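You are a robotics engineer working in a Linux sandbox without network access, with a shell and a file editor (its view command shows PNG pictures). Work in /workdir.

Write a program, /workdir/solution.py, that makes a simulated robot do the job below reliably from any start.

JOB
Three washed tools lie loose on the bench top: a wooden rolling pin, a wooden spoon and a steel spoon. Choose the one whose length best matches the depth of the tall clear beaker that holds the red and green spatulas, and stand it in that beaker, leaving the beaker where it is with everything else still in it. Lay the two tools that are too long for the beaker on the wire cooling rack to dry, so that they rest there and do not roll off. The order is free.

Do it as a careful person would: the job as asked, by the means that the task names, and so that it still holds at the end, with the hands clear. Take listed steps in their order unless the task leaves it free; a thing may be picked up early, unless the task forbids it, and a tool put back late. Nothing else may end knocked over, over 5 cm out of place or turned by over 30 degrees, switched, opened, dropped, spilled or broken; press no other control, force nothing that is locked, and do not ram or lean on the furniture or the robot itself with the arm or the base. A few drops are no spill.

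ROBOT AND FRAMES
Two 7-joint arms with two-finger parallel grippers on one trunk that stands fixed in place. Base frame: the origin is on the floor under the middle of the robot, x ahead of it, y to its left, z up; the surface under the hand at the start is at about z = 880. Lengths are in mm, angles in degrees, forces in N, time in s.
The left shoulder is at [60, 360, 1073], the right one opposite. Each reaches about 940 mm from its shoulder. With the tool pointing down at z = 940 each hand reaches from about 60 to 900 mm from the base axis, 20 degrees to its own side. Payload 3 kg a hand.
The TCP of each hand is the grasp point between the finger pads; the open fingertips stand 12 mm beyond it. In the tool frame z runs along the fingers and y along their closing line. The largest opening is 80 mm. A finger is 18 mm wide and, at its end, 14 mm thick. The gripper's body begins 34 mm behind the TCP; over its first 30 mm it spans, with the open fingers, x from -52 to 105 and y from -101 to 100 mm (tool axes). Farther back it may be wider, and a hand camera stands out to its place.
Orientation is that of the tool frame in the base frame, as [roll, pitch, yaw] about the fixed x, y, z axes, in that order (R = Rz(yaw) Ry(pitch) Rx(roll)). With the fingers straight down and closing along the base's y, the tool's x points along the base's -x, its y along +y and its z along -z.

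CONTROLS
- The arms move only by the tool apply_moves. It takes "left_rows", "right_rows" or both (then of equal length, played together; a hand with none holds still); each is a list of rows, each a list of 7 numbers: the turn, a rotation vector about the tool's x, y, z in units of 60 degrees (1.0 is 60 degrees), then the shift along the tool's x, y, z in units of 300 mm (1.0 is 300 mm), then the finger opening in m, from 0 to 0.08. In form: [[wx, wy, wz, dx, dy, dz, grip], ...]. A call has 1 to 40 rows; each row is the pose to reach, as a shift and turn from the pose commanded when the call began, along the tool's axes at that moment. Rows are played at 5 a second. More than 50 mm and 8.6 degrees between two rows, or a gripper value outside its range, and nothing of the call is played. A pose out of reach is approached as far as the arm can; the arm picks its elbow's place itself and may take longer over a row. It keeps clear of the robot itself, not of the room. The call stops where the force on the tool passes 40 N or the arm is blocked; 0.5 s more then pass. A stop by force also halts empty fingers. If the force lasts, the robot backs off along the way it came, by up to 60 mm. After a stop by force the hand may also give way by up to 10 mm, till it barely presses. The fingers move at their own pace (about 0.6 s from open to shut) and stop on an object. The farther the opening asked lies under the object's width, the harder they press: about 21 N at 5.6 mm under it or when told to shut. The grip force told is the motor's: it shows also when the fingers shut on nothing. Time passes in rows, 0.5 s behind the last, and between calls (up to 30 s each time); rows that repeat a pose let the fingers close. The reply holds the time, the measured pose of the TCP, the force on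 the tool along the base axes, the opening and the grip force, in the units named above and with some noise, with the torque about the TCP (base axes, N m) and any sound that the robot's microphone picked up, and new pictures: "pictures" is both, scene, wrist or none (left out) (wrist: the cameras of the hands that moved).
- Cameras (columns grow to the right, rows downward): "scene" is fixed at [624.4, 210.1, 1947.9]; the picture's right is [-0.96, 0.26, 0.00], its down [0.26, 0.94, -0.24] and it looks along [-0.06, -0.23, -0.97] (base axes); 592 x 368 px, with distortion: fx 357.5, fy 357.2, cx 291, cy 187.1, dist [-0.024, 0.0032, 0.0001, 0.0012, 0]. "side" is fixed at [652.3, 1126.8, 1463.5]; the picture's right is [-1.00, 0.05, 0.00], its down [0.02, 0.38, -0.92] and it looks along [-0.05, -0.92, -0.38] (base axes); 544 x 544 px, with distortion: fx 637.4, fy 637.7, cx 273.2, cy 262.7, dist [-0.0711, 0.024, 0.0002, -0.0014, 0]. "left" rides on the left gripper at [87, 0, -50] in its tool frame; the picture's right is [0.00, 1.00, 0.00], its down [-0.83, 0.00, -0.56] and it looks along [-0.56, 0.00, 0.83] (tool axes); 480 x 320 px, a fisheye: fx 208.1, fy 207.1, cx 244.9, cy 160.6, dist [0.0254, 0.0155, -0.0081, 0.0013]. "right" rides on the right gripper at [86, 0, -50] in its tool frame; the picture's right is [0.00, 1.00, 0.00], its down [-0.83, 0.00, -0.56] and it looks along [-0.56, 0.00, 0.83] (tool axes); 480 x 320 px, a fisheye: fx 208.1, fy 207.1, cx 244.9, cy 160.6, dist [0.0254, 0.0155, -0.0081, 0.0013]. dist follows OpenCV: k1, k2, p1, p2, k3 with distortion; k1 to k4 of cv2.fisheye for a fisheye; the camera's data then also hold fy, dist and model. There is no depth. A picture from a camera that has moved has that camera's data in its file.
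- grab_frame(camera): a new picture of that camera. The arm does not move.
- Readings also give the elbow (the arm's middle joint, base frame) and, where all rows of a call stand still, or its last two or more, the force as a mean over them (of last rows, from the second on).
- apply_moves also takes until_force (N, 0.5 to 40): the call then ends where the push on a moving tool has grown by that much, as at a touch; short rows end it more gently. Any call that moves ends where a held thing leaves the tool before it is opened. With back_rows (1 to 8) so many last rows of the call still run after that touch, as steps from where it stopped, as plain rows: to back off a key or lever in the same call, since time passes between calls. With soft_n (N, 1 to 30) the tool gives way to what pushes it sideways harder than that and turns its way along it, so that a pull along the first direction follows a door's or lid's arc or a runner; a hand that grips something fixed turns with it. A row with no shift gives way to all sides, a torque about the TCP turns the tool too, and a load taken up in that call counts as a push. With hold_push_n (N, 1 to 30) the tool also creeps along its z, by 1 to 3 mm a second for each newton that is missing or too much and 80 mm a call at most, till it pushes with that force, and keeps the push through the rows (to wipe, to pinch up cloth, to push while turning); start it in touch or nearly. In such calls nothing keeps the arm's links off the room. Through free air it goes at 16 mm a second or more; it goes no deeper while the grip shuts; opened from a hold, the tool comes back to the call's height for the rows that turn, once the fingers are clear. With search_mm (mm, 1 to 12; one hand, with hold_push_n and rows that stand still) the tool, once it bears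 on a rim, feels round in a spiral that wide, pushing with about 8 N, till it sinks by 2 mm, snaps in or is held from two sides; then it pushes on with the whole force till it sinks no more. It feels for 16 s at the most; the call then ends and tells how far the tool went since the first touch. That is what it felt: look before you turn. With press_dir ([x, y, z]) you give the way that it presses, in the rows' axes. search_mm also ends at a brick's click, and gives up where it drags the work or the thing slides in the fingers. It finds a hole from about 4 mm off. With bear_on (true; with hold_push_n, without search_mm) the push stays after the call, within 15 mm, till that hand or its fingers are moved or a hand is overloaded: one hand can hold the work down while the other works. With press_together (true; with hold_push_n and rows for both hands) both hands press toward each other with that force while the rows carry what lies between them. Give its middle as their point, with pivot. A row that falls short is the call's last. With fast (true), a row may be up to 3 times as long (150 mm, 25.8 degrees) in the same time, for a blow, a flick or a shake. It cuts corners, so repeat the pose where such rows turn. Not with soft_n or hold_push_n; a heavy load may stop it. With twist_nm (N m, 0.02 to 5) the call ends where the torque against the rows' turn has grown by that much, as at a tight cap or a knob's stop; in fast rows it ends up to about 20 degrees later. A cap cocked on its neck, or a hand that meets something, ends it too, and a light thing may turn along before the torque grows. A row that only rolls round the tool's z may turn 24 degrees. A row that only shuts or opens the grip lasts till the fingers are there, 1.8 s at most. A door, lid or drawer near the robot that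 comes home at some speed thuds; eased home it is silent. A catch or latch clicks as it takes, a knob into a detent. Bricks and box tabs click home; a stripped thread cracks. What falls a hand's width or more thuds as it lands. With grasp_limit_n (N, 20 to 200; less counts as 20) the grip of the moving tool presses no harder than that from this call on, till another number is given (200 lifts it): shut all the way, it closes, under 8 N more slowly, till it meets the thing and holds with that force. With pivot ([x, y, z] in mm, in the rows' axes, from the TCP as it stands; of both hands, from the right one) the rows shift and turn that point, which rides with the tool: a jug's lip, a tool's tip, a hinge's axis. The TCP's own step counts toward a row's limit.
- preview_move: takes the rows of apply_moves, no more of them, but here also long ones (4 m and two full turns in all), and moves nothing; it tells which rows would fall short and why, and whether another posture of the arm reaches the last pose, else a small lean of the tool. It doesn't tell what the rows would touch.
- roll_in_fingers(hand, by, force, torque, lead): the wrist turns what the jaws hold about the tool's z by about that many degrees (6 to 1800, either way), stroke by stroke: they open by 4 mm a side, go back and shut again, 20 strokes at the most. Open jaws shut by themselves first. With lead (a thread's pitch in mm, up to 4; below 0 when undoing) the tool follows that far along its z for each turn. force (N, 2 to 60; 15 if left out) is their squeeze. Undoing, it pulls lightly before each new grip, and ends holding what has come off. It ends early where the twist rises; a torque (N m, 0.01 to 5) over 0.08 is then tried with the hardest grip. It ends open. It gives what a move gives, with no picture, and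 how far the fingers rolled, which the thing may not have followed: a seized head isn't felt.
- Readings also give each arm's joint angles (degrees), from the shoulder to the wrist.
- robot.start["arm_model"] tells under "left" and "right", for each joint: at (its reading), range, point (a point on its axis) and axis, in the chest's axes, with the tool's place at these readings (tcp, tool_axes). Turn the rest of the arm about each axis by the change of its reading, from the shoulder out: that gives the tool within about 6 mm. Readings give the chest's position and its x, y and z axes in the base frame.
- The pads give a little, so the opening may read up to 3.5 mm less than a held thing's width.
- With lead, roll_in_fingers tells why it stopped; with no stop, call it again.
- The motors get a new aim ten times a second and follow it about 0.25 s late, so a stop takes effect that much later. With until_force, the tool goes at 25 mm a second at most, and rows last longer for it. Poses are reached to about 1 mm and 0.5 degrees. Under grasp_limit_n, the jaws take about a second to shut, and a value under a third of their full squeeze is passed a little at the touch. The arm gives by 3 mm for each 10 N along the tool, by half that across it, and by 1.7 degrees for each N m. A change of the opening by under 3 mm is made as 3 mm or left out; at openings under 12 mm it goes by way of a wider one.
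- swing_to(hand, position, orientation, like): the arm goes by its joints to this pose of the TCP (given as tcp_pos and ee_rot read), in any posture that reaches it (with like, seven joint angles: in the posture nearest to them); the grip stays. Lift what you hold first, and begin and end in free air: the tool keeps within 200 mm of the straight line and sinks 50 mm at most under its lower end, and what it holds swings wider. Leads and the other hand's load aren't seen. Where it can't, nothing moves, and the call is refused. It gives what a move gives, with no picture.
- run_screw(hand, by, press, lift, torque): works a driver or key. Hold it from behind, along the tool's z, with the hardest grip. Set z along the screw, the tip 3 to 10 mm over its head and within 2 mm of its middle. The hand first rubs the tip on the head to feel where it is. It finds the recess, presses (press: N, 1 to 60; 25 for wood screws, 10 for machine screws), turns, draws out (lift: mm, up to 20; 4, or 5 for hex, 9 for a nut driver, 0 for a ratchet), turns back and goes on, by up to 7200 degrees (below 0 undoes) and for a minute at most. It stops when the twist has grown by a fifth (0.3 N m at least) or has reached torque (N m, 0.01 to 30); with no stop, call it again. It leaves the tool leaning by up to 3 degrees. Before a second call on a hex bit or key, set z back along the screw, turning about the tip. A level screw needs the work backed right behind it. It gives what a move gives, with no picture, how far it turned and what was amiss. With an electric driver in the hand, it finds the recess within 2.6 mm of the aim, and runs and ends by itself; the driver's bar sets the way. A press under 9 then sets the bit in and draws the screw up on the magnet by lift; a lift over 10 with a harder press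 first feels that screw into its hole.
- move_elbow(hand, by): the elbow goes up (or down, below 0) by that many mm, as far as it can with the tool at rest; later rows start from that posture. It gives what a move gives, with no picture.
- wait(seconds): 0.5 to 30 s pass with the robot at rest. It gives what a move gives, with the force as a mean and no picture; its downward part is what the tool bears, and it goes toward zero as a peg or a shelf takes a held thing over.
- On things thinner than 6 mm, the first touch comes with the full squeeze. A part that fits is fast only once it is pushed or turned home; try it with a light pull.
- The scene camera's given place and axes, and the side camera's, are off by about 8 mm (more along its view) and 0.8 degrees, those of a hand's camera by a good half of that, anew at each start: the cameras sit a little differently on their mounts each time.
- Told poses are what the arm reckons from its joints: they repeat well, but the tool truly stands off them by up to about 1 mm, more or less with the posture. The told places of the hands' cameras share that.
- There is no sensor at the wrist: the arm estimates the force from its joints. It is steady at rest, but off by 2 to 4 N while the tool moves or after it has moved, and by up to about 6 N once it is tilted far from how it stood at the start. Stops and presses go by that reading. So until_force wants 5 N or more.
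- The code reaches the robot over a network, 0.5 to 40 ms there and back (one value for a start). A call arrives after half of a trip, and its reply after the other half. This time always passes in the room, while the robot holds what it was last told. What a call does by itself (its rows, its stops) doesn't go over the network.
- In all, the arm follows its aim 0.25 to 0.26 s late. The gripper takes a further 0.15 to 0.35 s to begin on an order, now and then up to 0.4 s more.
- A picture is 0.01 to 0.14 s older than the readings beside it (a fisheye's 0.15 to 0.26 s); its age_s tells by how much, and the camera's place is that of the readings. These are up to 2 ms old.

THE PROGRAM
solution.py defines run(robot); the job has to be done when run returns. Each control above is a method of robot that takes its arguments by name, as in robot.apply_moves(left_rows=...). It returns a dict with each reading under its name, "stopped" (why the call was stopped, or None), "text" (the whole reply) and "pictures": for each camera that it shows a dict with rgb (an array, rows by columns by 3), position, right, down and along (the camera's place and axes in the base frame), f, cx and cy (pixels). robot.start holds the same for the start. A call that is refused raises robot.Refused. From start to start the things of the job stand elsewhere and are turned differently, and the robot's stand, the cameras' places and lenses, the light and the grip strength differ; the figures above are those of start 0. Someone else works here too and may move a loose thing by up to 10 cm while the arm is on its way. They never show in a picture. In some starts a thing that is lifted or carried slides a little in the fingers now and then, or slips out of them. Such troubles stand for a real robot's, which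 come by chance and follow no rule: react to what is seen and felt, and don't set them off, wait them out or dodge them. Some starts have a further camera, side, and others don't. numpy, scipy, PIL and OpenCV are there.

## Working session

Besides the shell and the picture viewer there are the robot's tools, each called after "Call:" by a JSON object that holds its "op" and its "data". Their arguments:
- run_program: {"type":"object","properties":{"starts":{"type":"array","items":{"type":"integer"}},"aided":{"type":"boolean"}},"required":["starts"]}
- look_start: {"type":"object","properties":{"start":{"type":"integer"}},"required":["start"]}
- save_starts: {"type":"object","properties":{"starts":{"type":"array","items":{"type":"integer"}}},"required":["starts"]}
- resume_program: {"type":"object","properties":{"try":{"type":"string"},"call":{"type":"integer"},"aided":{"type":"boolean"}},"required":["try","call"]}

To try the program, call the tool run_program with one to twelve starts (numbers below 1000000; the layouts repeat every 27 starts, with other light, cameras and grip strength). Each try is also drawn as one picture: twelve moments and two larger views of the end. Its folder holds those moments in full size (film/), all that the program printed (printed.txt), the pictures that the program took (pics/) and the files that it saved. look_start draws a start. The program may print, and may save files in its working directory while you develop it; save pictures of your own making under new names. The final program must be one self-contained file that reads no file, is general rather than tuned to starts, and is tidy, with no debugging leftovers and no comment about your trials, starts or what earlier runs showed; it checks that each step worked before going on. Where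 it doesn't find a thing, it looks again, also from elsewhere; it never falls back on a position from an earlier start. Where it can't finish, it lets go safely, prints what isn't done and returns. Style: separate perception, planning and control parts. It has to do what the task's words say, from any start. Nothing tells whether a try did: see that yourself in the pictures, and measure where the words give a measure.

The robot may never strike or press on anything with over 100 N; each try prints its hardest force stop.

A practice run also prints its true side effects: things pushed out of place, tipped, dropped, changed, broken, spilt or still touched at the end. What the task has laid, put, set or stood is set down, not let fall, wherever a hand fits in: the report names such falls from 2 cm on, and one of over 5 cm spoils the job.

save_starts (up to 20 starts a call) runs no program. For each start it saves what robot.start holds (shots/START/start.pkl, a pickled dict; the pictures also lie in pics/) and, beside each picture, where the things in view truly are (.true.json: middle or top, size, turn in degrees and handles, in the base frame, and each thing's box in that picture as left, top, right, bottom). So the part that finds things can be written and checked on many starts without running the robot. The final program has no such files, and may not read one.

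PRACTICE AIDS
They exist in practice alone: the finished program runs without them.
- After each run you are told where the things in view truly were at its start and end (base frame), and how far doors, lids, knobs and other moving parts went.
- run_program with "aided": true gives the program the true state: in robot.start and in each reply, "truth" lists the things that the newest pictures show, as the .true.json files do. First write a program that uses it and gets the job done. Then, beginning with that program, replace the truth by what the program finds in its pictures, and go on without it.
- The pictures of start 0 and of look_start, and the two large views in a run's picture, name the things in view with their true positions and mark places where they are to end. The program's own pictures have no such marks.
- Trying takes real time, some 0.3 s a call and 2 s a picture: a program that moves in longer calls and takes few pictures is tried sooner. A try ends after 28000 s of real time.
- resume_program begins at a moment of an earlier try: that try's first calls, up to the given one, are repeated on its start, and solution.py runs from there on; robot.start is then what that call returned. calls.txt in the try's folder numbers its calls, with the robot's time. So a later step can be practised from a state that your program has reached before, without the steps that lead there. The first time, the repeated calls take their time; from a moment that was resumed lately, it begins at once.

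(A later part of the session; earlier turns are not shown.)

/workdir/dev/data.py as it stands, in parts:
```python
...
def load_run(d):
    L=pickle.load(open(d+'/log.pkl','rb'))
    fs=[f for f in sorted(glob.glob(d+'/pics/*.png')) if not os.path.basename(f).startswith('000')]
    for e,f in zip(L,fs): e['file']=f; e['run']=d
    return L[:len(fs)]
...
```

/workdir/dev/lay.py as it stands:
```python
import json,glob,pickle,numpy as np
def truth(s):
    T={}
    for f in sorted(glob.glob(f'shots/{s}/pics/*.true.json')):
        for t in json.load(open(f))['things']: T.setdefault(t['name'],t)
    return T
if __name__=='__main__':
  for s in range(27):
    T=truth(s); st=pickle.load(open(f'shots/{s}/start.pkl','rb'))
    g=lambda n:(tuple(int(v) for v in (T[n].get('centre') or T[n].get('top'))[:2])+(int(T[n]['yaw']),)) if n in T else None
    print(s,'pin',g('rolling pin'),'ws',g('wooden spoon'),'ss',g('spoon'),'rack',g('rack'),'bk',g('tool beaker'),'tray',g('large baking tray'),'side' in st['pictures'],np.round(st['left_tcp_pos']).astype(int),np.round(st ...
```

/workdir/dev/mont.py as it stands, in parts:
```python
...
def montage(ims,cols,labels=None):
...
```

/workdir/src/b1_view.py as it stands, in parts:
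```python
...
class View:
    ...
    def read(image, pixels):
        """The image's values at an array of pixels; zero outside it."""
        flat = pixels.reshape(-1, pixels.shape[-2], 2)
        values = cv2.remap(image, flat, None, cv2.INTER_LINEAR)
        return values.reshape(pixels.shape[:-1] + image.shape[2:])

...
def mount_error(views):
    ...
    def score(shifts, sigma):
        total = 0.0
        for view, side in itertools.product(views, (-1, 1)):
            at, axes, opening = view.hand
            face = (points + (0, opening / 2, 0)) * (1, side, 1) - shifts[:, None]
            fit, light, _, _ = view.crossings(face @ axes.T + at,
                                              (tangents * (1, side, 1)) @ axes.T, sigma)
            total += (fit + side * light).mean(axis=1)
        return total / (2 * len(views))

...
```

```bash
cd /workdir && cat src/c_plan.py
```

```text
# --------------------------------------------------------------------------------------------
# Planning
# --------------------------------------------------------------------------------------------

SAFE_GAP = 6.0
HANDOVER_GRIP = 18.0
HANDOVER_TILT = 52.0
BEAKER_TILT = 57.0


def tool_for(beaker):
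    """The tool whose length best matches the beaker's depth."""
    return min(TOOLS, key=lambda tool: abs(tool.length - beaker.depth))


def tool_blocks(tool, place):
    """Boxes round the stretches of a lying tool."""
    blocks = []
    for (a, half_a, _), (b, half_b, _) in zip(tool.profile, tool.profile[1:]):
        half = max(half_a, half_b)
        top = tool.top / 2 + half if tool is ROLLING_PIN else tool.top
        middle = Place(place.point((a + b) / 2), place.yaw)
        blocks.append(Block(middle, b - a, 2 * half, place.at[2] + top))
    return blocks


def obstacles(scene, but=None, with_rack=True):
    blocks = list(scene.trays)
    if scene.rack and with_rack:
        blocks.append(Block(scene.rack, *RACK_SIZE, BENCH_Z + RACK_HEIGHT))
    if scene.beaker:
        top = max(tip[2] for tip in scene.beaker.handle_tips)
        blocks.append(Block(Place(scene.beaker.rim, scene.beaker.az), 120.0, 150.0, top))
    for tool, place in scene.tools.items():
        if tool is not but:
            blocks += tool_blocks(tool, place)
    return blocks


def hand_points(pose, opening):
    """Points on the fingers and on the underside of the gripper's body and camera."""
    half = opening / 2
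    fingers = [(x, side * y, z) for side in (-1, 1) for x in (-9, 9)
               for y, z in ((half, FINGERTIP), (half + 14, FINGERTIP), (half + 26, -18))]
    body = [(x, y, -34) for x in (-32, 0, 32) for y in np.linspace(-101, 101, 13)]
    camera = [(x, y, -38) for x in (-52, 55, 80, 105) for y in (-30, 0, 30)]
    return np.array(fingers + body + camera, dtype=float) @ pose.axes.T + pose.at


def clearance(points, blocks):
    return min((block.distance(points).min() for block in blocks), default=math.inf)


def rests_on_rack(place, rack, margin=25.0):
    along, across, _ = rack.local(place.at)
    return abs(along) < RACK_SIZE[0] / 2 - margin and abs(across) < RACK_SIZE[1] / 2 - margin


def lies_safely(tool, place, rack):
    """Whether the tool lies on the rack, well away from the edges that it could roll off."""
    bearing_length = 130.0 if tool is ROLLING_PIN else tool.length / 2
    ends = rack.local([place.point(-bearing_length), place.point(bearing_length)])
    inside = np.abs(ends[:, :2]) < np.array(RACK_SIZE) / 2 - 12.0
    return bool(inside.all()) and rests_on_rack(place, rack, 60.0 if tool is ROLLING_PIN else 25.0)


def wrist_turns(yaw, period, at):
    """The right hand's headings along yaw at this place, the most relaxed for its wrist first."""
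    relaxed = bearing(at - RIGHT_SHOULDER) + 45.0
    first = relaxed + wrap(yaw - relaxed, period)
    return [first, first - math.copysign(period, first - relaxed)]


def outward_roll(az, at):
    """+1 or -1: the sign of the roll that leans the fingers away from the right shoulder."""
    return math.copysign(1.0, heading(az + 90) @ (at - RIGHT_SHOULDER))


@dataclass(frozen=True, eq=False)
class Grasp:
    """A hand's pose on a tool, with where along the tool it holds and the room that it has."""
    pose: Pose
    along: float
    opening: float
    room: float


def grasps(tool, scene, bowl_to_camera=False):
    """The right hand's ways to take a tool, the best first."""
    place = scene.tools[tool]
    blocks = obstacles(scene, but=tool, with_rack=place.at[2] < BENCH_Z + RACK_HEIGHT / 2)
    turns = wrist_turns(place.yaw + 180, 360 if bowl_to_camera else 180, place.at)
    rolls = (0.0, 8.0, -8.0, 15.0, -15.0) if tool.wooden else (0.0,)
    openings = (tool.opening,) if tool is ROLLING_PIN else (tool.opening, tool.opening - 12)
    options = []
    for (i, along), (j, az), roll, opening in itertools.product(
            enumerate(tool.grip_places), enumerate(turns), rolls, openings):
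        lean = math.radians(abs(roll))
        tips = FINGERTIP * math.cos(lean) + (opening / 2 + 14) * math.sin(lean)
        pose = Pose(place.point(along, up=max(tool.grip_height, tips + 1.5)), az, 0.0, roll)
        if pose.at[2] - place.at[2] > max(tool.grip_height, tool.top + 1.0):
            continue
        room = clearance(hand_points(pose, opening), blocks)
        cost = i + j + abs(roll) / 4 + (tool.opening - opening) / 6 + 5 * max(0, SAFE_GAP - room)
        options.append((cost, Grasp(pose, along, opening, room)))
    return [grasp for _, grasp in sorted(options, key=lambda option: option[0])]


def next_tool(waiting, scene):
    """The first waiting tool that the hand has room to take; else the one with the most room."""
    rooms = {tool: grasps(tool, scene, not tool.wooden)[0].room for tool in waiting}
    return max(waiting, key=lambda tool: min(rooms[tool], SAFE_GAP))


def inspection_pose(tool, grasp):
    """From here the hand's camera has the whole tool before it."""
    back, height = {ROLLING_PIN: (70, 150), WOODEN_SPOON: (45, 150), STEEL_SPOON: (0, 120)}[tool]
    pose = grasp.pose
    return Pose(pose.at - back * heading(pose.az) + height * UP, pose.az)


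def lying_room(tool, place, scene):
    """The level gap that a tool would have from all other things, the rack aside."""
    points = [place.point(along, side * half) for along, half in outline_steps(tool, 15.0)
              for side in (-1, 1)]
    return clearance(at_level(points, -math.inf), obstacles(scene, but=tool, with_rack=False))


def outline_steps(tool, step):
    places, halves, _ = np.array(tool.profile, dtype=float).T
    along = np.linspace(places[0], places[-1], int(tool.length / step) + 1)
    return zip(along, np.interp(along, places, halves))


def at_level(points, z):
    points = np.array(points, dtype=float)
    points[:, 2] = max(z, 0.0)
    return points


def rack_placements(tool, grasp, flipped, scene):
    """The right hand's poses that lay a held tool along the rack, the best first.

    The pin goes down the middle, farthest from the edges, and the spoon on the robot's side of
    it. flipped tells that the tool's own heading is opposite to the hand's.
    """
    rack = scene.rack
    near = math.copysign(1.0, heading(rack.yaw + 90) @ (RIGHT_SHOULDER - rack.at))
    lanes = (-8, 10, -30, 30, -50) if tool is ROLLING_PIN else (76, -76, 60, -60, 88, -88, 30, -30)
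    slack = (0, -25, 25, -45, 45) if tool is ROLLING_PIN else (0, -25, 25)
    height = grasp.pose.at[2] - scene.tools[tool].at[2]
    blocks = obstacles(scene, but=tool, with_rack=False)
    options = []
    for (i, lane), (j, shift) in itertools.product(enumerate(lanes), enumerate(slack)):
        middle = at_height(rack.point(shift, near * lane), BENCH_Z + RACK_HEIGHT)
        for k, az in enumerate(wrist_turns(rack.yaw, 180, middle)):
            place = Place(middle, az + 180 * flipped)
            gap = lying_room(tool, place, scene)
            for lean in (0.0, 7.0, 14.0, -7.0, -14.0):
                pose = Pose(place.point(grasp.along, up=height), az, 0.0,
                            grasp.pose.roll + lean * outward_roll(az, middle))
                if abs(pose.roll) > 15.0:
                    continue
                room = clearance(hand_points(pose, release_opening(tool)), blocks)
                stretch = level_distance(pose.backed(300).at, RIGHT_SHOULDER) - 760.0
                cost = (2 * i + 1.5 * j + k / 2 + abs(lean) / 7 + max(0, stretch) / 8
                        + 2 * max(0, 12 - room) + max(0, 25 - gap))
                if room > 2.0 and gap > 5.0:
                    options.append((cost, pose))
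    return [pose for _, pose in sorted(options, key=lambda option: option[0])]


def release_opening(tool):
    return tool.grip_widths[1] + 10.0


def free_spot(scene, but):
    """The place on the open bench before the right arm that is farthest from other things."""
    spots = np.array([(x, y, 0.0) for x in range(380, 581, 20) for y in range(-260, 101, 20)])
    gaps = np.min([block.distance(spots) for block in obstacles(scene, but)], axis=0)
    return at_height(spots[np.argmax(np.minimum(gaps, 180.0) - 0.05 * np.abs(spots[:, 1]))],
                     BENCH_Z)


def carry_path(tool, start, goal, scene):
    """A low way for a level tool from the lifted start to above the goal.

    The tool turns only where there is room for its ends.
    """
    lying = [place.at[2] + other.top for other, place in scene.tools.items() if other is not tool]
    floor = max([BENCH_Z + 28.0] + lying)
    z = floor + 14.0 + max(tool.grip_height, FINGERTIP + 2.0)
    turning = np.array([min(goal.at[0], 600.0), goal.at[1], z])
    return [start.raised_to(z), replace(start, at=turning), Pose(turning, goal.az),
            goal.raised_to(z)]


def handover_poses(tool, along, scene):
    """Poses of the right hand, which holds the tool upright, and of the left one at its top end."""
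    spot = free_spot(scene, tool)
    giver = Pose(np.array([580.0, min(max(spot[1], -120.0), 60.0), BENCH_Z + 215.0]), 90.0, 90.0)
    reach = along - tool.profile[0][0] - HANDOVER_GRIP
    return giver, Pose(giver.at + reach * UP + (0.0, 6.0, 0.0), 0.0, HANDOVER_TILT)


def beaker_view(beaker):
    """From here the left camera sees the beaker's rim and both spatulas."""
    return Pose(beaker.rim - 150.0 * heading(beaker.az) + 165.0 * UP, beaker.az, BEAKER_TILT)


def beaker_path(beaker, hang):
    """Poses of the left hand that lower a tool, whose tip is hang below the TCP, into the beaker.

    The tool goes down beside the middle, where the scraper stands, and the hand stays on the
    robot's side, so that its body passes the spatulas' handles and the rim.
    """
    def pose(back, aside, z, tilt):
        at = beaker.rim - back * heading(beaker.az) - aside * heading(beaker.az + 90)
        return Pose(at_height(at, z), beaker.az, tilt)

    rim_z = beaker.rim[2]
    return (pose(46.0, 10.0, rim_z + hang + 25.0, BEAKER_TILT + 6.0),
            pose(36.0, 10.0, rim_z + hang - 42.0, BEAKER_TILT + 3.0),
            pose(25.0, 7.0, rim_z + 58.0, BEAKER_TILT),
            pose(23.0, 3.5, max(beaker.floor_z + hang + 1.0, rim_z + 4.0), BEAKER_TILT))
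```

```bash
cd /workdir && cat src/d_control.py && cat dev/aid.py dev/trace.py dev/build.sh dev/lib.py dev/data.py; cat /tmp/t.py
```

```text
# --------------------------------------------------------------------------------------------
# Control
# --------------------------------------------------------------------------------------------

ROWS_PER_CALL = 40
TOUCH_N = 6.0


class Arm:
    """Moves one hand along poses and keeps its readings."""

    def __init__(self, robot, side):
        self.robot, self.side = robot, side
        self.reading = robot.start
        self.opening = 80.0
        turn = Rotation.from_matrix(self.axes @ np.diag([-1.0, 1.0, -1.0]))
        az, pitch, roll = turn.as_euler("ZYX", degrees=True)
        self.pose = Pose(self.at, az, -pitch, roll)

    @property
    def at(self):
        return np.array(self.reading[self.side + "_tcp_pos"], dtype=float)

    @property
    def axes(self):
        angles = self.reading[self.side + "_ee_rot"]
        return Rotation.from_euler("xyz", angles, degrees=True).as_matrix()

    @property
    def width(self):
        return float(self.reading[self.side + "_width"])

    def _steps(self, waypoints, step, turn):
        steps, last = [], self.pose
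        for pose in waypoints:
            swing = math.hypot(abs(pose.az - last.az) + abs(pose.roll - last.roll),
                               pose.tilt - last.tilt)
            count = math.ceil(max(np.linalg.norm(pose.at - last.at) / step, swing / turn, 1e-3))
            steps += [last.toward(pose, (k + 1) / count) for k in range(count)]
            last = pose
        return steps

    def _rows(self, poses):
        at, axes = self.at, self.axes
        rows = []
        for pose in poses:
            turn = Rotation.from_matrix(axes.T @ pose.axes).as_rotvec(degrees=True)
            shift = axes.T @ (pose.at - at)
            rows.append([float(v) for v in (*turn / 60, *shift / 300, self.opening / 1000)])
        return {self.side + "_rows": rows}

    def can_reach(self, *waypoints):
        rows = self._rows(self._steps(waypoints, 250.0, 45.0))
        return "every row is in reach" in self.robot.preview_move(**rows)["text"]

    def try_move(self, *waypoints, step=40.0, turn=7.5, **stops):
        """Follows the waypoints and returns why it stopped short, or None."""
        steps = self._steps(waypoints, step, turn)
        steps.append(steps[-1])
        while steps:
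            part, steps = steps[:ROWS_PER_CALL // 2], steps[ROWS_PER_CALL // 2:]
            self.reading = self.robot.apply_moves(**self._rows(part), **stops)
            miss = self._miss(part[-1])
            self.pose = replace(min([self.pose] + part, key=self._miss), at=self.at)
            if self.reading["stopped"] or miss > 15.0:
                return self.reading["stopped"] or f"the {self.side} hand fell short"
        self.pose = waypoints[-1]
        return None

    def _miss(self, pose):
        turn = Rotation.from_matrix(self.axes.T @ pose.axes).magnitude()
        return np.linalg.norm(pose.at - self.at) + 150.0 * turn

    def move(self, *waypoints, **options):
        stopped = self.try_move(*waypoints, **options)
        if stopped:
            raise Setback(stopped)

    def feel(self, *waypoints, step=3.0, force=TOUCH_N):
        """Moves gently and returns whether the hand, or what it holds, touched something."""
        stopped = self.try_move(*waypoints, step=step, until_force=force)
        if stopped and "force" not in stopped:
            raise Setback(stopped)
        return bool(stopped)

    def swing(self, pose, joints):
        """Takes up the posture nearest to these joint angles, in free air."""
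        angles = Rotation.from_matrix(pose.axes).as_euler("xyz", degrees=True)
        self.reading = self.robot.swing_to(hand=self.side, position=pose.at.tolist(),
                                           orientation=angles.tolist(), like=joints)
        self.pose = pose

    @property
    def joints(self):
        return list(self.reading[self.side + "_joint angles"])

    def grip(self, opening):
        """Sets the opening, waits for the fingers and returns the width that they have."""
        self.opening = opening
        rows = [[0.0] * 6 + [opening / 1000]] * 4
        self.reading = self.robot.apply_moves(**{self.side + "_rows": rows})
        return self.width

    def holds(self, widths):
        return self.opening == 0 and widths[0] <= self.width <= widths[1]


class Job:
    """Does the task step by step, and looks at the bench again after every step."""

    ROUNDS = 9
    TRAVEL_Z = BENCH_Z + 150.0
    RIGHT_VIEWS = (Pose(np.array([480.0, -200.0, 1260.0]), 0.0, -12.0),
                   Pose(np.array([720.0, -200.0, 1240.0]), 0.0, -4.0))
    LEFT_REST = Pose(np.array([560.0, 260.0, 1270.0]), 0.0, 10.0)

    def __init__(self, robot):
        self.robot = robot
        self.left, self.right = Arm(robot, "left"), Arm(robot, "right")
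        self.eyes = Eyes(robot)
        self.scene = Scene()
        self.done = set()

    def run(self):
        self.left.move(self.LEFT_REST)
        self.survey()
        self.find_beaker()
        short = tool_for(self.scene.beaker)
        for _ in range(self.ROUNDS):
            waiting = [tool for tool in TOOLS if tool not in self.done and tool in self.scene.tools]
            if not waiting:
                break
            tool = next_tool(waiting, self.scene)
            try:
                if tool is short:
                    self.stand_in_beaker(tool)
                else:
                    self.lay_on_rack(tool)
            except Setback as setback:
                print(f"{tool.name}: {setback}")
                self.let_go()
            self.survey()
            for tool, place in self.scene.tools.items():
                if tool is not short and lies_safely(tool, place, self.scene.rack):
                    self.done.add(tool)
                else:
                    self.done.discard(tool)

    # Looking

    def survey(self):
        views = []
        order = sorted(self.RIGHT_VIEWS, key=lambda pose: level_distance(pose.at, self.right.at))
        for pose in order:
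            self.right.move(pose)
            if pose is self.RIGHT_VIEWS[0]:
                self.posture = getattr(self, 'posture', self.right.joints)
                if np.abs(np.subtract(self.posture, self.right.joints)).max() > 12:
                    self.right.swing(pose, self.posture)
            views.append(self.eyes.look(self.right))
        views += [self.eyes.look(self.left), self.eyes.overhead()]
        self.eyes.survey(self.scene, views)

    def find_beaker(self):
        self.eyes.beaker(self.scene, [self.eyes.look(self.left)])
        b = self.scene.beaker
        self.left.move(Pose(at_height(b.rim - 170.0 * heading(0), 1200.0), 0.0, 45.0))
        self.eyes.beaker(self.scene, [self.eyes.look(self.left)])
        self.left.move(beaker_view(b))
        self.eyes.beaker(self.scene, [self.eyes.look(self.left)])
        self.left.move(Pose(at_height(b.rim - 120.0 * heading(b.az - 25), 1097.0), b.az - 25, 57.0))
        self.eyes.beaker(self.scene, [self.eyes.look(self.left)])
        self.left.move(beaker_view(b), self.LEFT_REST)

    # Taking and laying

    def reachable_grasp(self, tool, bowl_to_camera):
        for grasp in grasps(tool, self.scene, bowl_to_camera)[:8]:
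            if grasp.room > 0 and self.right.can_reach(inspection_pose(tool, grasp), grasp.pose):
                return grasp
        return None

    def pick(self, tool, bowl_to_camera=False):
        """Takes a tool with the right hand and returns the grasp."""
        arm = self.right
        for _ in range(4):
            grasp = self.reachable_grasp(tool, bowl_to_camera)
            if grasp is None:
                raise Setback("no grasp is in reach")
            arm.opening = grasp.opening
            arm.move(inspection_pose(tool, grasp))
            if self.eyes.track(self.scene, tool, self.eyes.look(arm)) > 20.0:
                continue
            grasp = self.reachable_grasp(tool, bowl_to_camera) or grasp
            arm.opening = grasp.opening
            arm.move(grasp.pose.backed(tool.top + 22.0), step=30.0)
            if self.eyes.track(self.scene, tool, self.eyes.look(arm)) < 5.0:
                break
            arm.move(arm.pose.backed(60.0))
        else:
            raise Setback("it does not keep still")
        blocked = arm.feel(grasp.pose.backed(6.0), step=5.0, force=8.0) or arm.feel(grasp.pose, step=1.5)
        if blocked:
            raise Setback("the fingers met something on the way down")
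        self.eyes.look(arm)
        arm.grip(0.0)
        if not arm.holds(tool.grip_widths):
            raise Setback(f"the fingers shut to {arm.width:.1f} mm")
        grasp = replace(grasp, pose=arm.pose)
        arm.move(grasp.pose.moved(20.0 * UP), step=8.0)
        self.check_hold(arm, tool.grip_widths)
        self.eyes.look(arm)
        return grasp

    @staticmethod
    def check_hold(arm, widths):
        if not arm.holds(widths):
            raise Setback("it slipped out of the fingers")

    def set_down(self, tool, goal):
        """Lowers the right hand till the tool bears on something, lets go and backs off."""
        arm = self.right
        arm.move(goal.moved(12.0 * UP), step=10.0)
        self.check_hold(arm, tool.grip_widths)
        if not arm.feel(goal.moved(-10.0 * UP), step=2.0):
            raise Setback("nothing bore it where it was to lie")
        arm.move(arm.pose.moved(0.7 * UP))
        arm.grip(release_opening(tool))
        self.eyes.look(arm)
        arm.move(arm.pose.backed(tool.top + 15.0), step=10.0)
        arm.move(arm.pose.raised_to(self.TRAVEL_Z))

    def lay_on_rack(self, tool):
        arm = self.right
        grasp = self.pick(tool)
        flipped = abs(wrap(self.scene.tools[tool].yaw - grasp.pose.az)) > 90
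        for goal in rack_placements(tool, grasp, flipped, self.scene)[:25]:
            path = carry_path(tool, arm.pose, goal, self.scene)
            if arm.can_reach(*path, goal):
                break
        else:
            raise Setback("no place on the rack is in reach")
        arm.move(*path[:-1], step=25.0, turn=6.0)
        self.eyes.look(arm)
        self.eyes.look(self.left)
        self.eyes.overhead()
        arm.move(path[-1], step=25.0)
        self.eyes.look(arm)
        self.set_down(tool, goal)

    def turn_on_bench(self, tool):
        """Lays the tool anew, turned so that the wrist can take it the right way round."""
        arm = self.right
        grasp = self.pick(tool)
        flipped = abs(wrap(self.scene.tools[tool].yaw - grasp.pose.az)) > 90
        spot = free_spot(self.scene, tool)
        height = grasp.pose.at[2] - self.scene.tools[tool].at[2]
        goal = Pose(spot + height * UP, 90.0 if flipped else 150.0)
        arm.move(*carry_path(tool, arm.pose, goal, self.scene), step=25.0)
        self.set_down(tool, goal)

    # Standing a tool in the beaker

    def stand_in_beaker(self, tool):
        if self.reachable_grasp(tool, True) is None:
            self.turn_on_bench(tool)
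            return
        grasp = self.pick(tool, bowl_to_camera=True)
        hang = self.hand_over(tool, grasp)
        self.lower_into_beaker(tool, hang)
        self.done.add(tool)
        del self.scene.tools[tool]

    def hand_over(self, tool, grasp):
        """Passes the tool to the left hand and returns how far its tip hangs below that TCP."""
        left, right = self.left, self.right
        giver, taker = handover_poses(tool, grasp.along, self.scene)
        left.opening = 40.0
        waiting = taker.backed(130.0).moved(30.0 * UP)
        lifted = right.pose.raised_to(BENCH_Z + 90.0)
        right.move(lifted, Pose(at_height(giver.at, BENCH_Z + 150.0), giver.az), giver, step=30.0)
        self.check_hold(right, tool.grip_widths)
        self.eyes.look(right)
        left.move(waiting, taker.backed(55.0))
        self.eyes.look(left)
        left.move(taker, step=10.0)
        self.eyes.look(left)
        left.grip(0.0)
        self.check_hold(left, (1.0, 6.0))
        right.grip(30.0)
        right.move(giver.backed(40.0), step=10.0)
        right.move(giver.backed(110.0).moved(60.0 * UP))
        self.eyes.look(right)
        self.eyes.look(left)
        self.check_hold(left, (1.0, 6.0))
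        return tool.length - HANDOVER_GRIP

    def lower_into_beaker(self, tool, hang):
        arm = self.left
        arm.move(beaker_view(self.scene.beaker), step=30.0)
        self.eyes.beaker(self.scene, [self.eyes.look(arm)])
        above, inside, low, standing = beaker_path(self.scene.beaker, hang)
        arm.move(arm.pose.raised_to(above.at[2]), above, step=20.0)
        self.eyes.look(arm)
        self.check_hold(arm, (1.0, 6.0))
        if arm.feel(inside, step=5.0):
            raise Setback("it met something at the beaker's mouth")
        self.eyes.look(arm)
        arm.feel(low, standing, step=4.0)
        self.eyes.look(arm)
        if arm.at[2] > standing.at[2] + 15.0:
            raise Setback("it met something in the beaker")
        arm.grip(14.0)
        arm.move(arm.pose.backed(60.0).moved(10.0 * UP), step=10.0)
        self.eyes.look(arm)
        b = self.scene.beaker
        arm.opening = 80.0
        arm.move(Pose(at_height(b.rim - 120.0 * heading(b.az - 25), 1097.0), b.az - 25, 57.0))
        self.eyes.look(arm)
        arm.move(beaker_view(b))
        self.eyes.look(arm)
        arm.move(self.LEFT_REST)

    # Ending

    def let_go(self):
        for arm in (self.left, self.right):
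            if arm.opening == 0:
                arm.grip(min(80.0, arm.width + 20.0))
            arm.try_move(arm.pose.backed(60.0))
            arm.try_move(arm.pose.raised_to(max(arm.at[2], self.TRAVEL_Z + 100)))
        self.left.try_move(self.LEFT_REST)


def run(robot):
    job = Job(robot)
    try:
        job.run()
    except (Setback, robot.Refused) as trouble:
        print(f"Stopped: {trouble}")
        job.let_go()
    for tool in TOOLS:
        if tool not in job.done:
            print(f"Not done: the {tool.name} is not in its place.")

import pickle, sys
LOG=[]
NAMES={'rolling pin':ROLLING_PIN,'wooden spoon':WOODEN_SPOON,'spoon':STEEL_SPOON}
class Eyes:
    def __init__(s,robot): s.robot=robot; s.T={}; s.merge(robot.start)
    def merge(s,r):
        s.seen=set(); sp=[]
        for t in r.get('truth') or []:
            s.T[t['name']]=t; s.seen.add(t['name'])
            if t['name']=='spatula': sp.append(t)
        if len(sp)==2: s.T['spatulas']=sp
    def grab(s,cam,arm=None):
        r=s.robot.grab_frame(camera=cam); s.merge(r)
        f=sys._getframe(2); pic={k:v for k,v in r['pictures'][cam].items() if k!='rgb'}
        LOG.append(dict(cam=cam,tag=f.f_code.co_name,line=f.f_lineno,tool=getattr(f.f_locals.get('tool'),'name',None),pic=pic,T=dict(s.T),seen=s.seen,at=arm and arm.at,axes=arm and arm.axes,width=arm and arm.width,t=arm and arm.reading['time_s']))
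        pickle.dump(LOG,open('log.pkl','wb'))
        return s.seen
    def look(s,arm): return s.grab(arm.side,arm)
    def overhead(s): return s.grab('scene')
    def place(s,t): 
        return Place(np.array([*t['centre'][:2],898.0 if t['foot_top_z'][0]>892 else 880.0]),t['yaw'])
    def survey(s,scene,views):
        T=s.T
        scene.rack=Place(np.array([*T['rack']['top'][:2],880.0]),T['rack']['yaw'])
        t=T['large baking tray']; p=s.place(t)
        scene.trays=[Block(p,654,451,905),Block(p,654-80,451-80,955)]
        for n,tool in NAMES.items():
            if n in T and T[n]['foot_top_z'][1]<1000: scene.tools[tool]=s.place(T[n])
            else: scene.tools.pop(tool,None)
    def track(s,scene,tool,view):
        n=[k for k,v in NAMES.items() if v is tool][0]
        new=s.place(s.T[n]); old=scene.tools[tool]; scene.tools[tool]=new
        d=level_distance(new.at,old.at)+abs(wrap(new.yaw-old.yaw))
        if d>2 or n not in view: print('moved',n,round(d),n in view,len(LOG))
        return d
    def beaker(s,scene,views):
        T=s.T
        if 'tool beaker' in T: c=np.array([*T['tool beaker']['centre'][:2],1052.0])
        else: c=np.array([*T['large baking tray']['centre'][:2],1052.0])+(404,-36,0)
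        scene.beaker=Beaker(c,56.0,32.0,tuple(c+k*58*heading(122)+80*UP for k in (-1,1)))

_tm=Arm.try_move; TRACE=open('trace.txt','w')
def _try_move(s,*w,**k):
    r=_tm(s,*w,**k); d=s.reading; p=w[-1]; f=sys._getframe(1)
    while f.f_code.co_name in('move','feel'): f=f.f_back
    print(d['time_s'],f.f_code.co_name,s.side,np.round(p.at).astype(int),round(p.az),round(p.tilt),round(p.roll),'err',np.round(s.at-p.at,1),'q',np.round(d[s.side+'_joint angles']).astype(int),'el',np.round(d[s.side+'_elbow']).astype(int),'F',d[s.side+'_ft_force'],'w',s.width,r or '',file=TRACE,flush=True)
    if r and 'as much as was asked' not in r: r='%s %s %s'%(d['time_s'],f.f_code.co_name,r.split('; the comm')[0].split('): ')[-1][:60])
    return r
Arm.try_move=_try_move
cd /workdir; cat src/a_head.py src/c_plan.py src/d_control.py dev/aid.py dev/trace.py > solution.py; python3 -c "import ast;ast.parse(open('solution.py').read())"
import glob as _g,sys as _s,pickle,time
_s.path.insert(0,'/workdir/dev')
for _f in sorted(_g.glob('/workdir/src/[abc]*.py')): exec(compile(open(_f).read(),_f,'exec'))
from data import load_run,pic
from mont import montage
def start_view(st,side):
    R=Rotation.from_euler('xyz',st[side+'_ee_rot'],degrees=True).as_matrix()
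    return View(st['pictures'][side],(np.array(st[side+'_tcp_pos']),R,st[side+'_width']))
def raw_view(e): return View(pic(e),(e['at'],e['axes'],e['width']) if e['at'] is not None else None)
import pickle,glob,cv2,numpy as np,os,json
def load_run(d):
    L=pickle.load(open(d+'/log.pkl','rb'))
    fs=[f for f in sorted(glob.glob(d+'/pics/*.png')) if not os.path.basename(f).startswith('000')]
    for e,f in zip(L,fs): e['file']=f; e['run']=d
    return L[:len(fs)]
def pic(e):
    p=dict(e['pic']); p['rgb']=cv2.imread(e['file'])[...,::-1].copy(); return p
exec(open('/workdir/dev/lib.py').read())
V=[];S=[]
for s in range(27):
    st=pickle.load(open(f'/workdir/shots/{s}/start.pkl','rb'))
    for side in('left','right'):
        v=start_view(st,side); t=time.time(); sh,r=mount_error([v]); V.append(v); S.append([*sh,r])
S=np.array(S); print(time.time()-t); print(S.mean(0),S.std(0),S.min(0),S.max(0)); print(np.round(np.sort(S[:,3]),2))
pickle.dump(S,open('/tmp/S.pkl','wb'))
ims=[]
for i in list(np.argsort(S[:,3])[:6])+[0,1,2]:
    v=V[i]; im=cv2.resize(v.rgb[190:310,60:430,::-1].astype(np.uint8),None,fx=1.4,fy=1.4,interpolation=cv2.INTER_CUBIC)
    at,ax,w=v.hand
    for side in(-1,1):
        P=((along_polyline(FINGER_FACE,1.5)[0]+(0,w/2,0))*(1,side,1)-S[i,:3])@ax.T+at
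        for u in (v.project(P)-(60,190)+.5)*1.4-.5: im[int(round(u[1]))%im.shape[0],int(round(u[0]))]=(255,0,255)
    ims.append(im)
cv2.imwrite('/tmp/m.png',montage(ims,3))
```

View /workdir/start0/pics/000_scene.png

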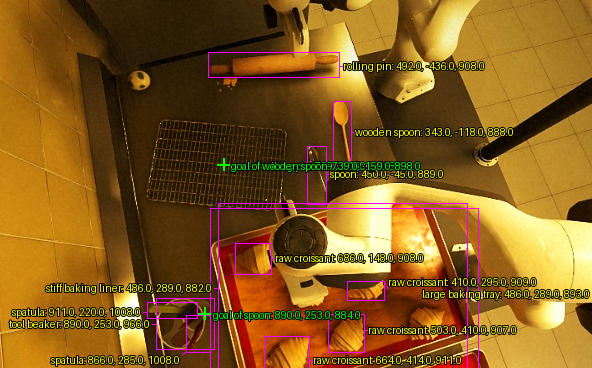

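```bash
cd /workdir && sed -i 's/total += (fit + side \* light)/total += (fit - side * light)/' src/b1_view.py && python3 /tmp/t.py; cat dev/mont.py
```

```text
0.12203621864318848
[-0.09656363  0.11769533  2.11844858  1.51809854] [4.4415905  3.22520045 4.80612774 0.0647937 ] [ -7.61079127  -7.34966476 -10.37543115   1.28443754] [ 9.91218113  9.27805597 14.51412437  1.63181603]
[1.28 1.39 1.4  1.41 1.43 1.44 1.44 1.45 1.46 1.46 1.46 1.48 1.48 1.49
 1.49 1.49 1.49 1.49 1.5  1.5  1.5  1.51 1.52 1.52 1.53 1.53 1.53 1.53
 1.53 1.54 1.54 1.54 1.54 1.54 1.55 1.55 1.56 1.56 1.56 1.56 1.56 1.57
 1.57 1.57 1.57 1.58 1.58 1.58 1.59 1.59 1.6  1.6  1.62 1.63]
import sys,cv2,numpy as np
def montage(ims,cols,labels=None):
    h=max(i.shape[0] for i in ims); w=max(i.shape[1] for i in ims)
    rows=(len(ims)+cols-1)//cols
    M=np.zeros((rows*h,cols*w,3),np.uint8)
    for k,i in enumerate(ims):
        r,c=divmod(k,cols)
        if i.ndim==2: i=cv2.cvtColor(i,cv2.COLOR_GRAY2BGR)
        M[r*h:r*h+i.shape[0],c*w:c*w+i.shape[1]]=i
        if labels: cv2.putText(M,str(labels[k]),(c*w+4,r*h+16),0,0.55,(0,255,0),2)
    return M
if __name__=='__main__':
    out=sys.argv[1]; cols=int(sys.argv[2]); sc=float(sys.argv[3])
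    ims=[cv2.resize(cv2.imread(f),None,fx=sc,fy=sc,interpolation=cv2.INTER_CUBIC if sc>1 else cv2.INTER_AREA) for f in sys.argv[4:]]
    cv2.imwrite(out,montage(ims,cols,['/'.join(f.split('/')[-3::2]) for f in sys.argv[4:]]))
```

View /tmp/m.png

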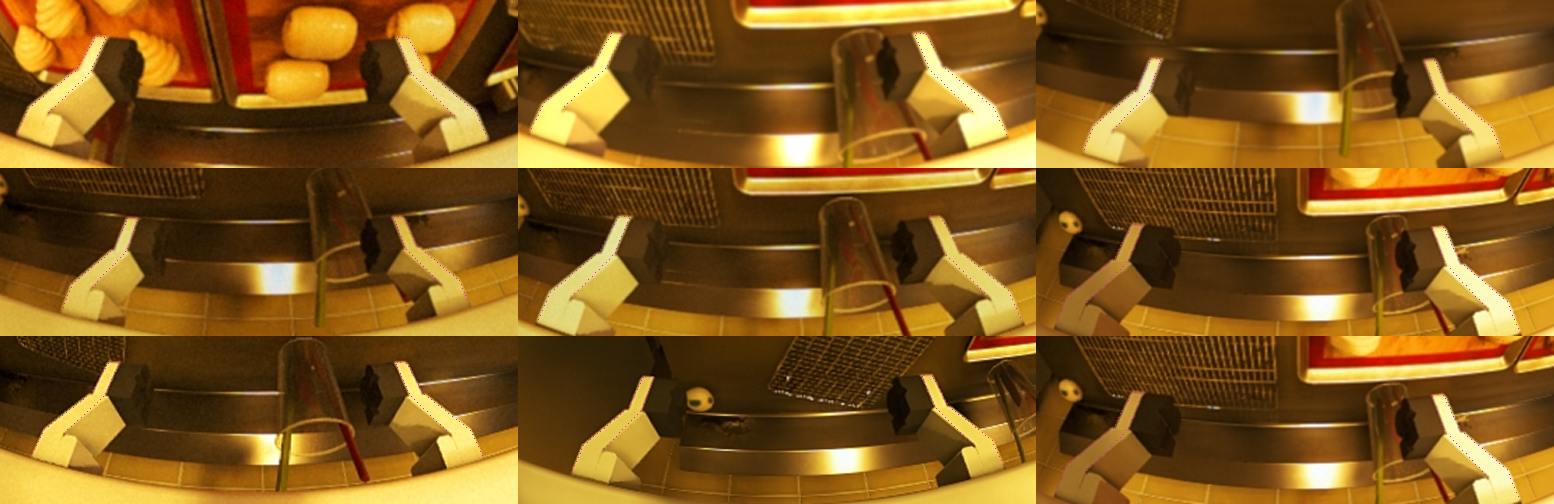

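```bash
cd /workdir && cat > /tmp/t2.py <<'EOF'
exec(open('/workdir/dev/lib.py').read())
ims=[];lab=[]
for d in sorted(_g.glob('runs/010*')):
    L=load_run(d)
    E=[e for e in L if e['tag']=='survey' and e['cam']=='right'][:2]
    print(d,len(L),[ (t,sum(e['tag']==t for e in L)) for t in sorted({e['tag'] for e in L})])
    ims+= [cv2.imread(e['file']) for e in E]; lab+=[d[5:]]*2
cv2.imwrite('/tmp/m.png',montage(ims[:12],3,lab))
print({k:v for k,v in L[0]['T']['spoon'].items()}); print(L[0]['T'].keys())
EOF
python3 /tmp/t2.py; python3 dev/lay.py
```

```text
runs/010_start1 62 [('find_beaker', 4), ('hand_over', 5), ('lay_on_rack', 8), ('lower_into_beaker', 7), ('pick', 16), ('set_down', 2), ('survey', 20)]
runs/010_start14 56 [('find_beaker', 4), ('hand_over', 5), ('lay_on_rack', 8), ('lower_into_beaker', 7), ('pick', 14), ('set_down', 2), ('survey', 16)]
runs/010_start19 65 [('find_beaker', 4), ('hand_over', 5), ('lay_on_rack', 8), ('lower_into_beaker', 7), ('pick', 18), ('set_down', 3), ('survey', 20)]
runs/010_start2 60 [('find_beaker', 4), ('hand_over', 5), ('lay_on_rack', 8), ('lower_into_beaker', 4), ('pick', 16), ('set_down', 3), ('survey', 20)]
runs/010_start20 90 [('find_beaker', 4), ('hand_over', 3), ('lay_on_rack', 4), ('pick', 38), ('set_down', 1), ('survey', 40)]
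runs/010_start26 69 [('find_beaker', 4), ('hand_over', 5), ('lay_on_rack', 8), ('lower_into_beaker', 7), ('pick', 19), ('set_down', 2), ('survey', 24)]
runs/010_start3 72 [('find_beaker', 4), ('pick', 28), ('survey', 40)]
runs/010_start9 92 [('find_beaker', 4), ('hand_over', 5), ('lay_on_rack', 4), ('lower_into_beaker', 7), ('pick', 31), ('set_down', 1), ('survey', 40)]
{'name': 'spoon', 'centre': [574.0, -130.0, 889.0], 'size': [189.0, 39.0, 18.0], 'yaw': -166.0, 'tilt': 0, 'foot_top_z': [880.0, 898.0], 'handles': [[600.0, -124.0, 888.0]]}
dict_keys(['spoon', 'beaker', 'rolling pin', 'rack', 'wooden spoon', 'raw croissant', 'large baking tray', 'stiff baking liner', 'spatula', 'tool beaker', 'spatulas'])
0 pin (492, -436, -9) ws (343, -118, -98) ss (450, -45, -90) rack (739, -159, -20) bk (890, 253, -90) tray (486, 289, 1) True [ 595  175 1188] [ 475 -321 1211]
1 pin (415, -410, 6) ws (388, -288, 177) ss (340, -125, 91) rack (790, -220, -90) bk None tray (486, 239, 1) True [ 485    9 1185] [ 436 -427 1146]
2 pin (455, -303, -90) ws (284, -257, -129) ss (395, -13, 14) rack (759, -143, 107) bk None tray (487, 339, 1) True [ 479   75 1208] [ 607 -336 1127]
3 pin (455, -253, -90) ws (400, -12, -90) ss (450, 55, -90) rack (754, -123, -73) bk (890, 353, -90) tray (486, 389, 1) True [ 597  192 1164] [ 452 -263 1209]
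4 pin (474, -389, -13) ws (309, -11, 112) ss (488, -36, 112) rack (790, -70, -90) bk (890, 353, -90) tray (487, 389, 1) True [ 554  235 1172] [ 538 -237 1211]
5 pin (577, -501, -2) ws (605, -233, -91) ss (359, -226, 6) rack (875, -223, 98) bk None tray (536, 289, 1) True [ 549   98 1134] [ 475 -418 1112]
6 pin (436, -392, -18) ws (297, -113, -117) ss (562, -113, -112) rack (790, -170, -90) bk (890, 253, -90) tray (486, 289, 1) True [ 552  110 1137] [ 537 -356 1180]
7 pin (548, -395, -98) ws (336, -209, 103) ss (450, -45, -90) rack (846, -220, -96) bk (890, 253, -90) tray (486, 289, 1) True [ 670  155 1155] [ 566 -345 1204]
8 pin (421, -417, 24) ws (450, -112, -90) ss (600, -86, -168) rack (840, -170, -90) bk None tray None True [ 412  588 1125] [ 519 -349 1131]
9 pin (543, -559, -174) ws (404, -159, 80) ss (574, -130, -166) rack (840, -220, -90) bk (940, 203, -90) tray (537, 239, 1) True [ 630   96 1148] [ 469 -364 1185]
10 pin (455, -353, -90) ws (235, -178, -84) ss (400, -50, 161) rack (758, -204, 161) bk None tray (487, 289, 1) True [ 332   50 1132] [ 406 -318 1122]
11 pin (485, -311, 92) ws (264, -257, 68) ss (569, -182, -94) rack (782, -164, 95) bk (890, 303, -90) tray (487, 339, 1) True [ 565  113 1130] [ 467 -301 1145]
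12 pin (407, -371, 3) ws (400, -13, -90) ss (303, -86, 68) rack (732, -61, 156) bk (890, 353, -90) tray (487, 389, 1) True [ 611  237 1204] [ 506 -202 1193]
13 pin (386, -473, -158) ws (380, -194, 64) ss (546, -194, -93) rack (814, -233, -89) bk (890, 203, -90) tray (486, 239, 1) True [ 576  114 1124] [ 388 -346 1169]
14 pin (455, -353, -90) ws (400, -112, -90) ss (286, -113, -57) rack (739, -321, 4) bk None tray (486, 289, 1) True [ 334   33 1167] [ 477 -363 1112]
15 pin (421, -314, -15) ws (371, -66, -77) ss (532, -11, -40) rack (790, -70, -90) bk (890, 353, -90) tray (486, 389, 1) True [ 619  224 1190] [ 553 -301 1155]
16 pin (455, -303, -90) ws (258, -177, 102) ss (450, 5, -90) rack (679, -294, -73) bk None tray (486, 339, 1) True [ 334   42 1160] [ 537 -338 1180]
17 pin (523, -403, 175) ws (388, -180, -21) ss (311, 53, 11) rack (839, -133, -92) bk (890, 303, -90) tray (486, 339, 1) True [ 574  110 1158] [ 557 -361 1181]
18 pin (510, -336, -89) ws (295, -210, -85) ss (526, -3, 48) rack (755, -312, 89) bk (890, 303, -90) tray (486, 339, 1) True [ 591  117 1167] [ 539 -344 1163]
19 pin (366, -288, -179) ws (472, -5, 104) ss (287, -28, 54) rack (850, -112, 93) bk (890, 353, -90) tray (486, 389, 1) True [ 546  231 1167] [ 497 -181 1182]
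20 pin (595, -242, -178) ws (291, -41, -124) ss (450, 155, -90) rack (723, -20, 176) bk None tray (487, 489, 1) True [ 555  253 1135] [ 602 -145 1114]
21 pin (462, -392, 85) ws (284, -163, -102) ss (449, -54, -118) rack (794, -233, 110) bk None tray (486, 289, 1) True [ 474  101 1219] [ 579 -361 1179]
22 pin (545, -372, 90) ws (370, -164, 83) ss (550, -33, 16) rack (726, -298, -88) bk (890, 253, -90) tray (486, 289, 1) True [ 630  127 1113] [ 524 -345 1127]
23 pin (312, -296, -88) ws (450, -63, -90) ss (500, 5, -90) rack (794, -115, 155) bk None tray (537, 339, 1) True [ 560  123 1159] [ 483 -285 1115]
24 pin (523, -454, 168) ws (315, -141, 122) ss (575, -135, -92) rack (790, -170, -90) bk (890, 253, -90) tray (487, 289, 1) True [ 606  118 1115] [ 404 -324 1137]
25 pin (317, -252, -105) ws (629, -191, -107) ss (443, 50, -11) rack (840, -120, -90) bk None tray (536, 339, 1) True [ 526  119 1121] [ 567 -350 1206]
26 pin (455, -353, -90) ws (367, -311, -93) ss (542, -74, -88) rack (821, -244, 93) bk None tray (486, 289, 1) True [ 523   29 1151] [ 483 -446 1147]
```

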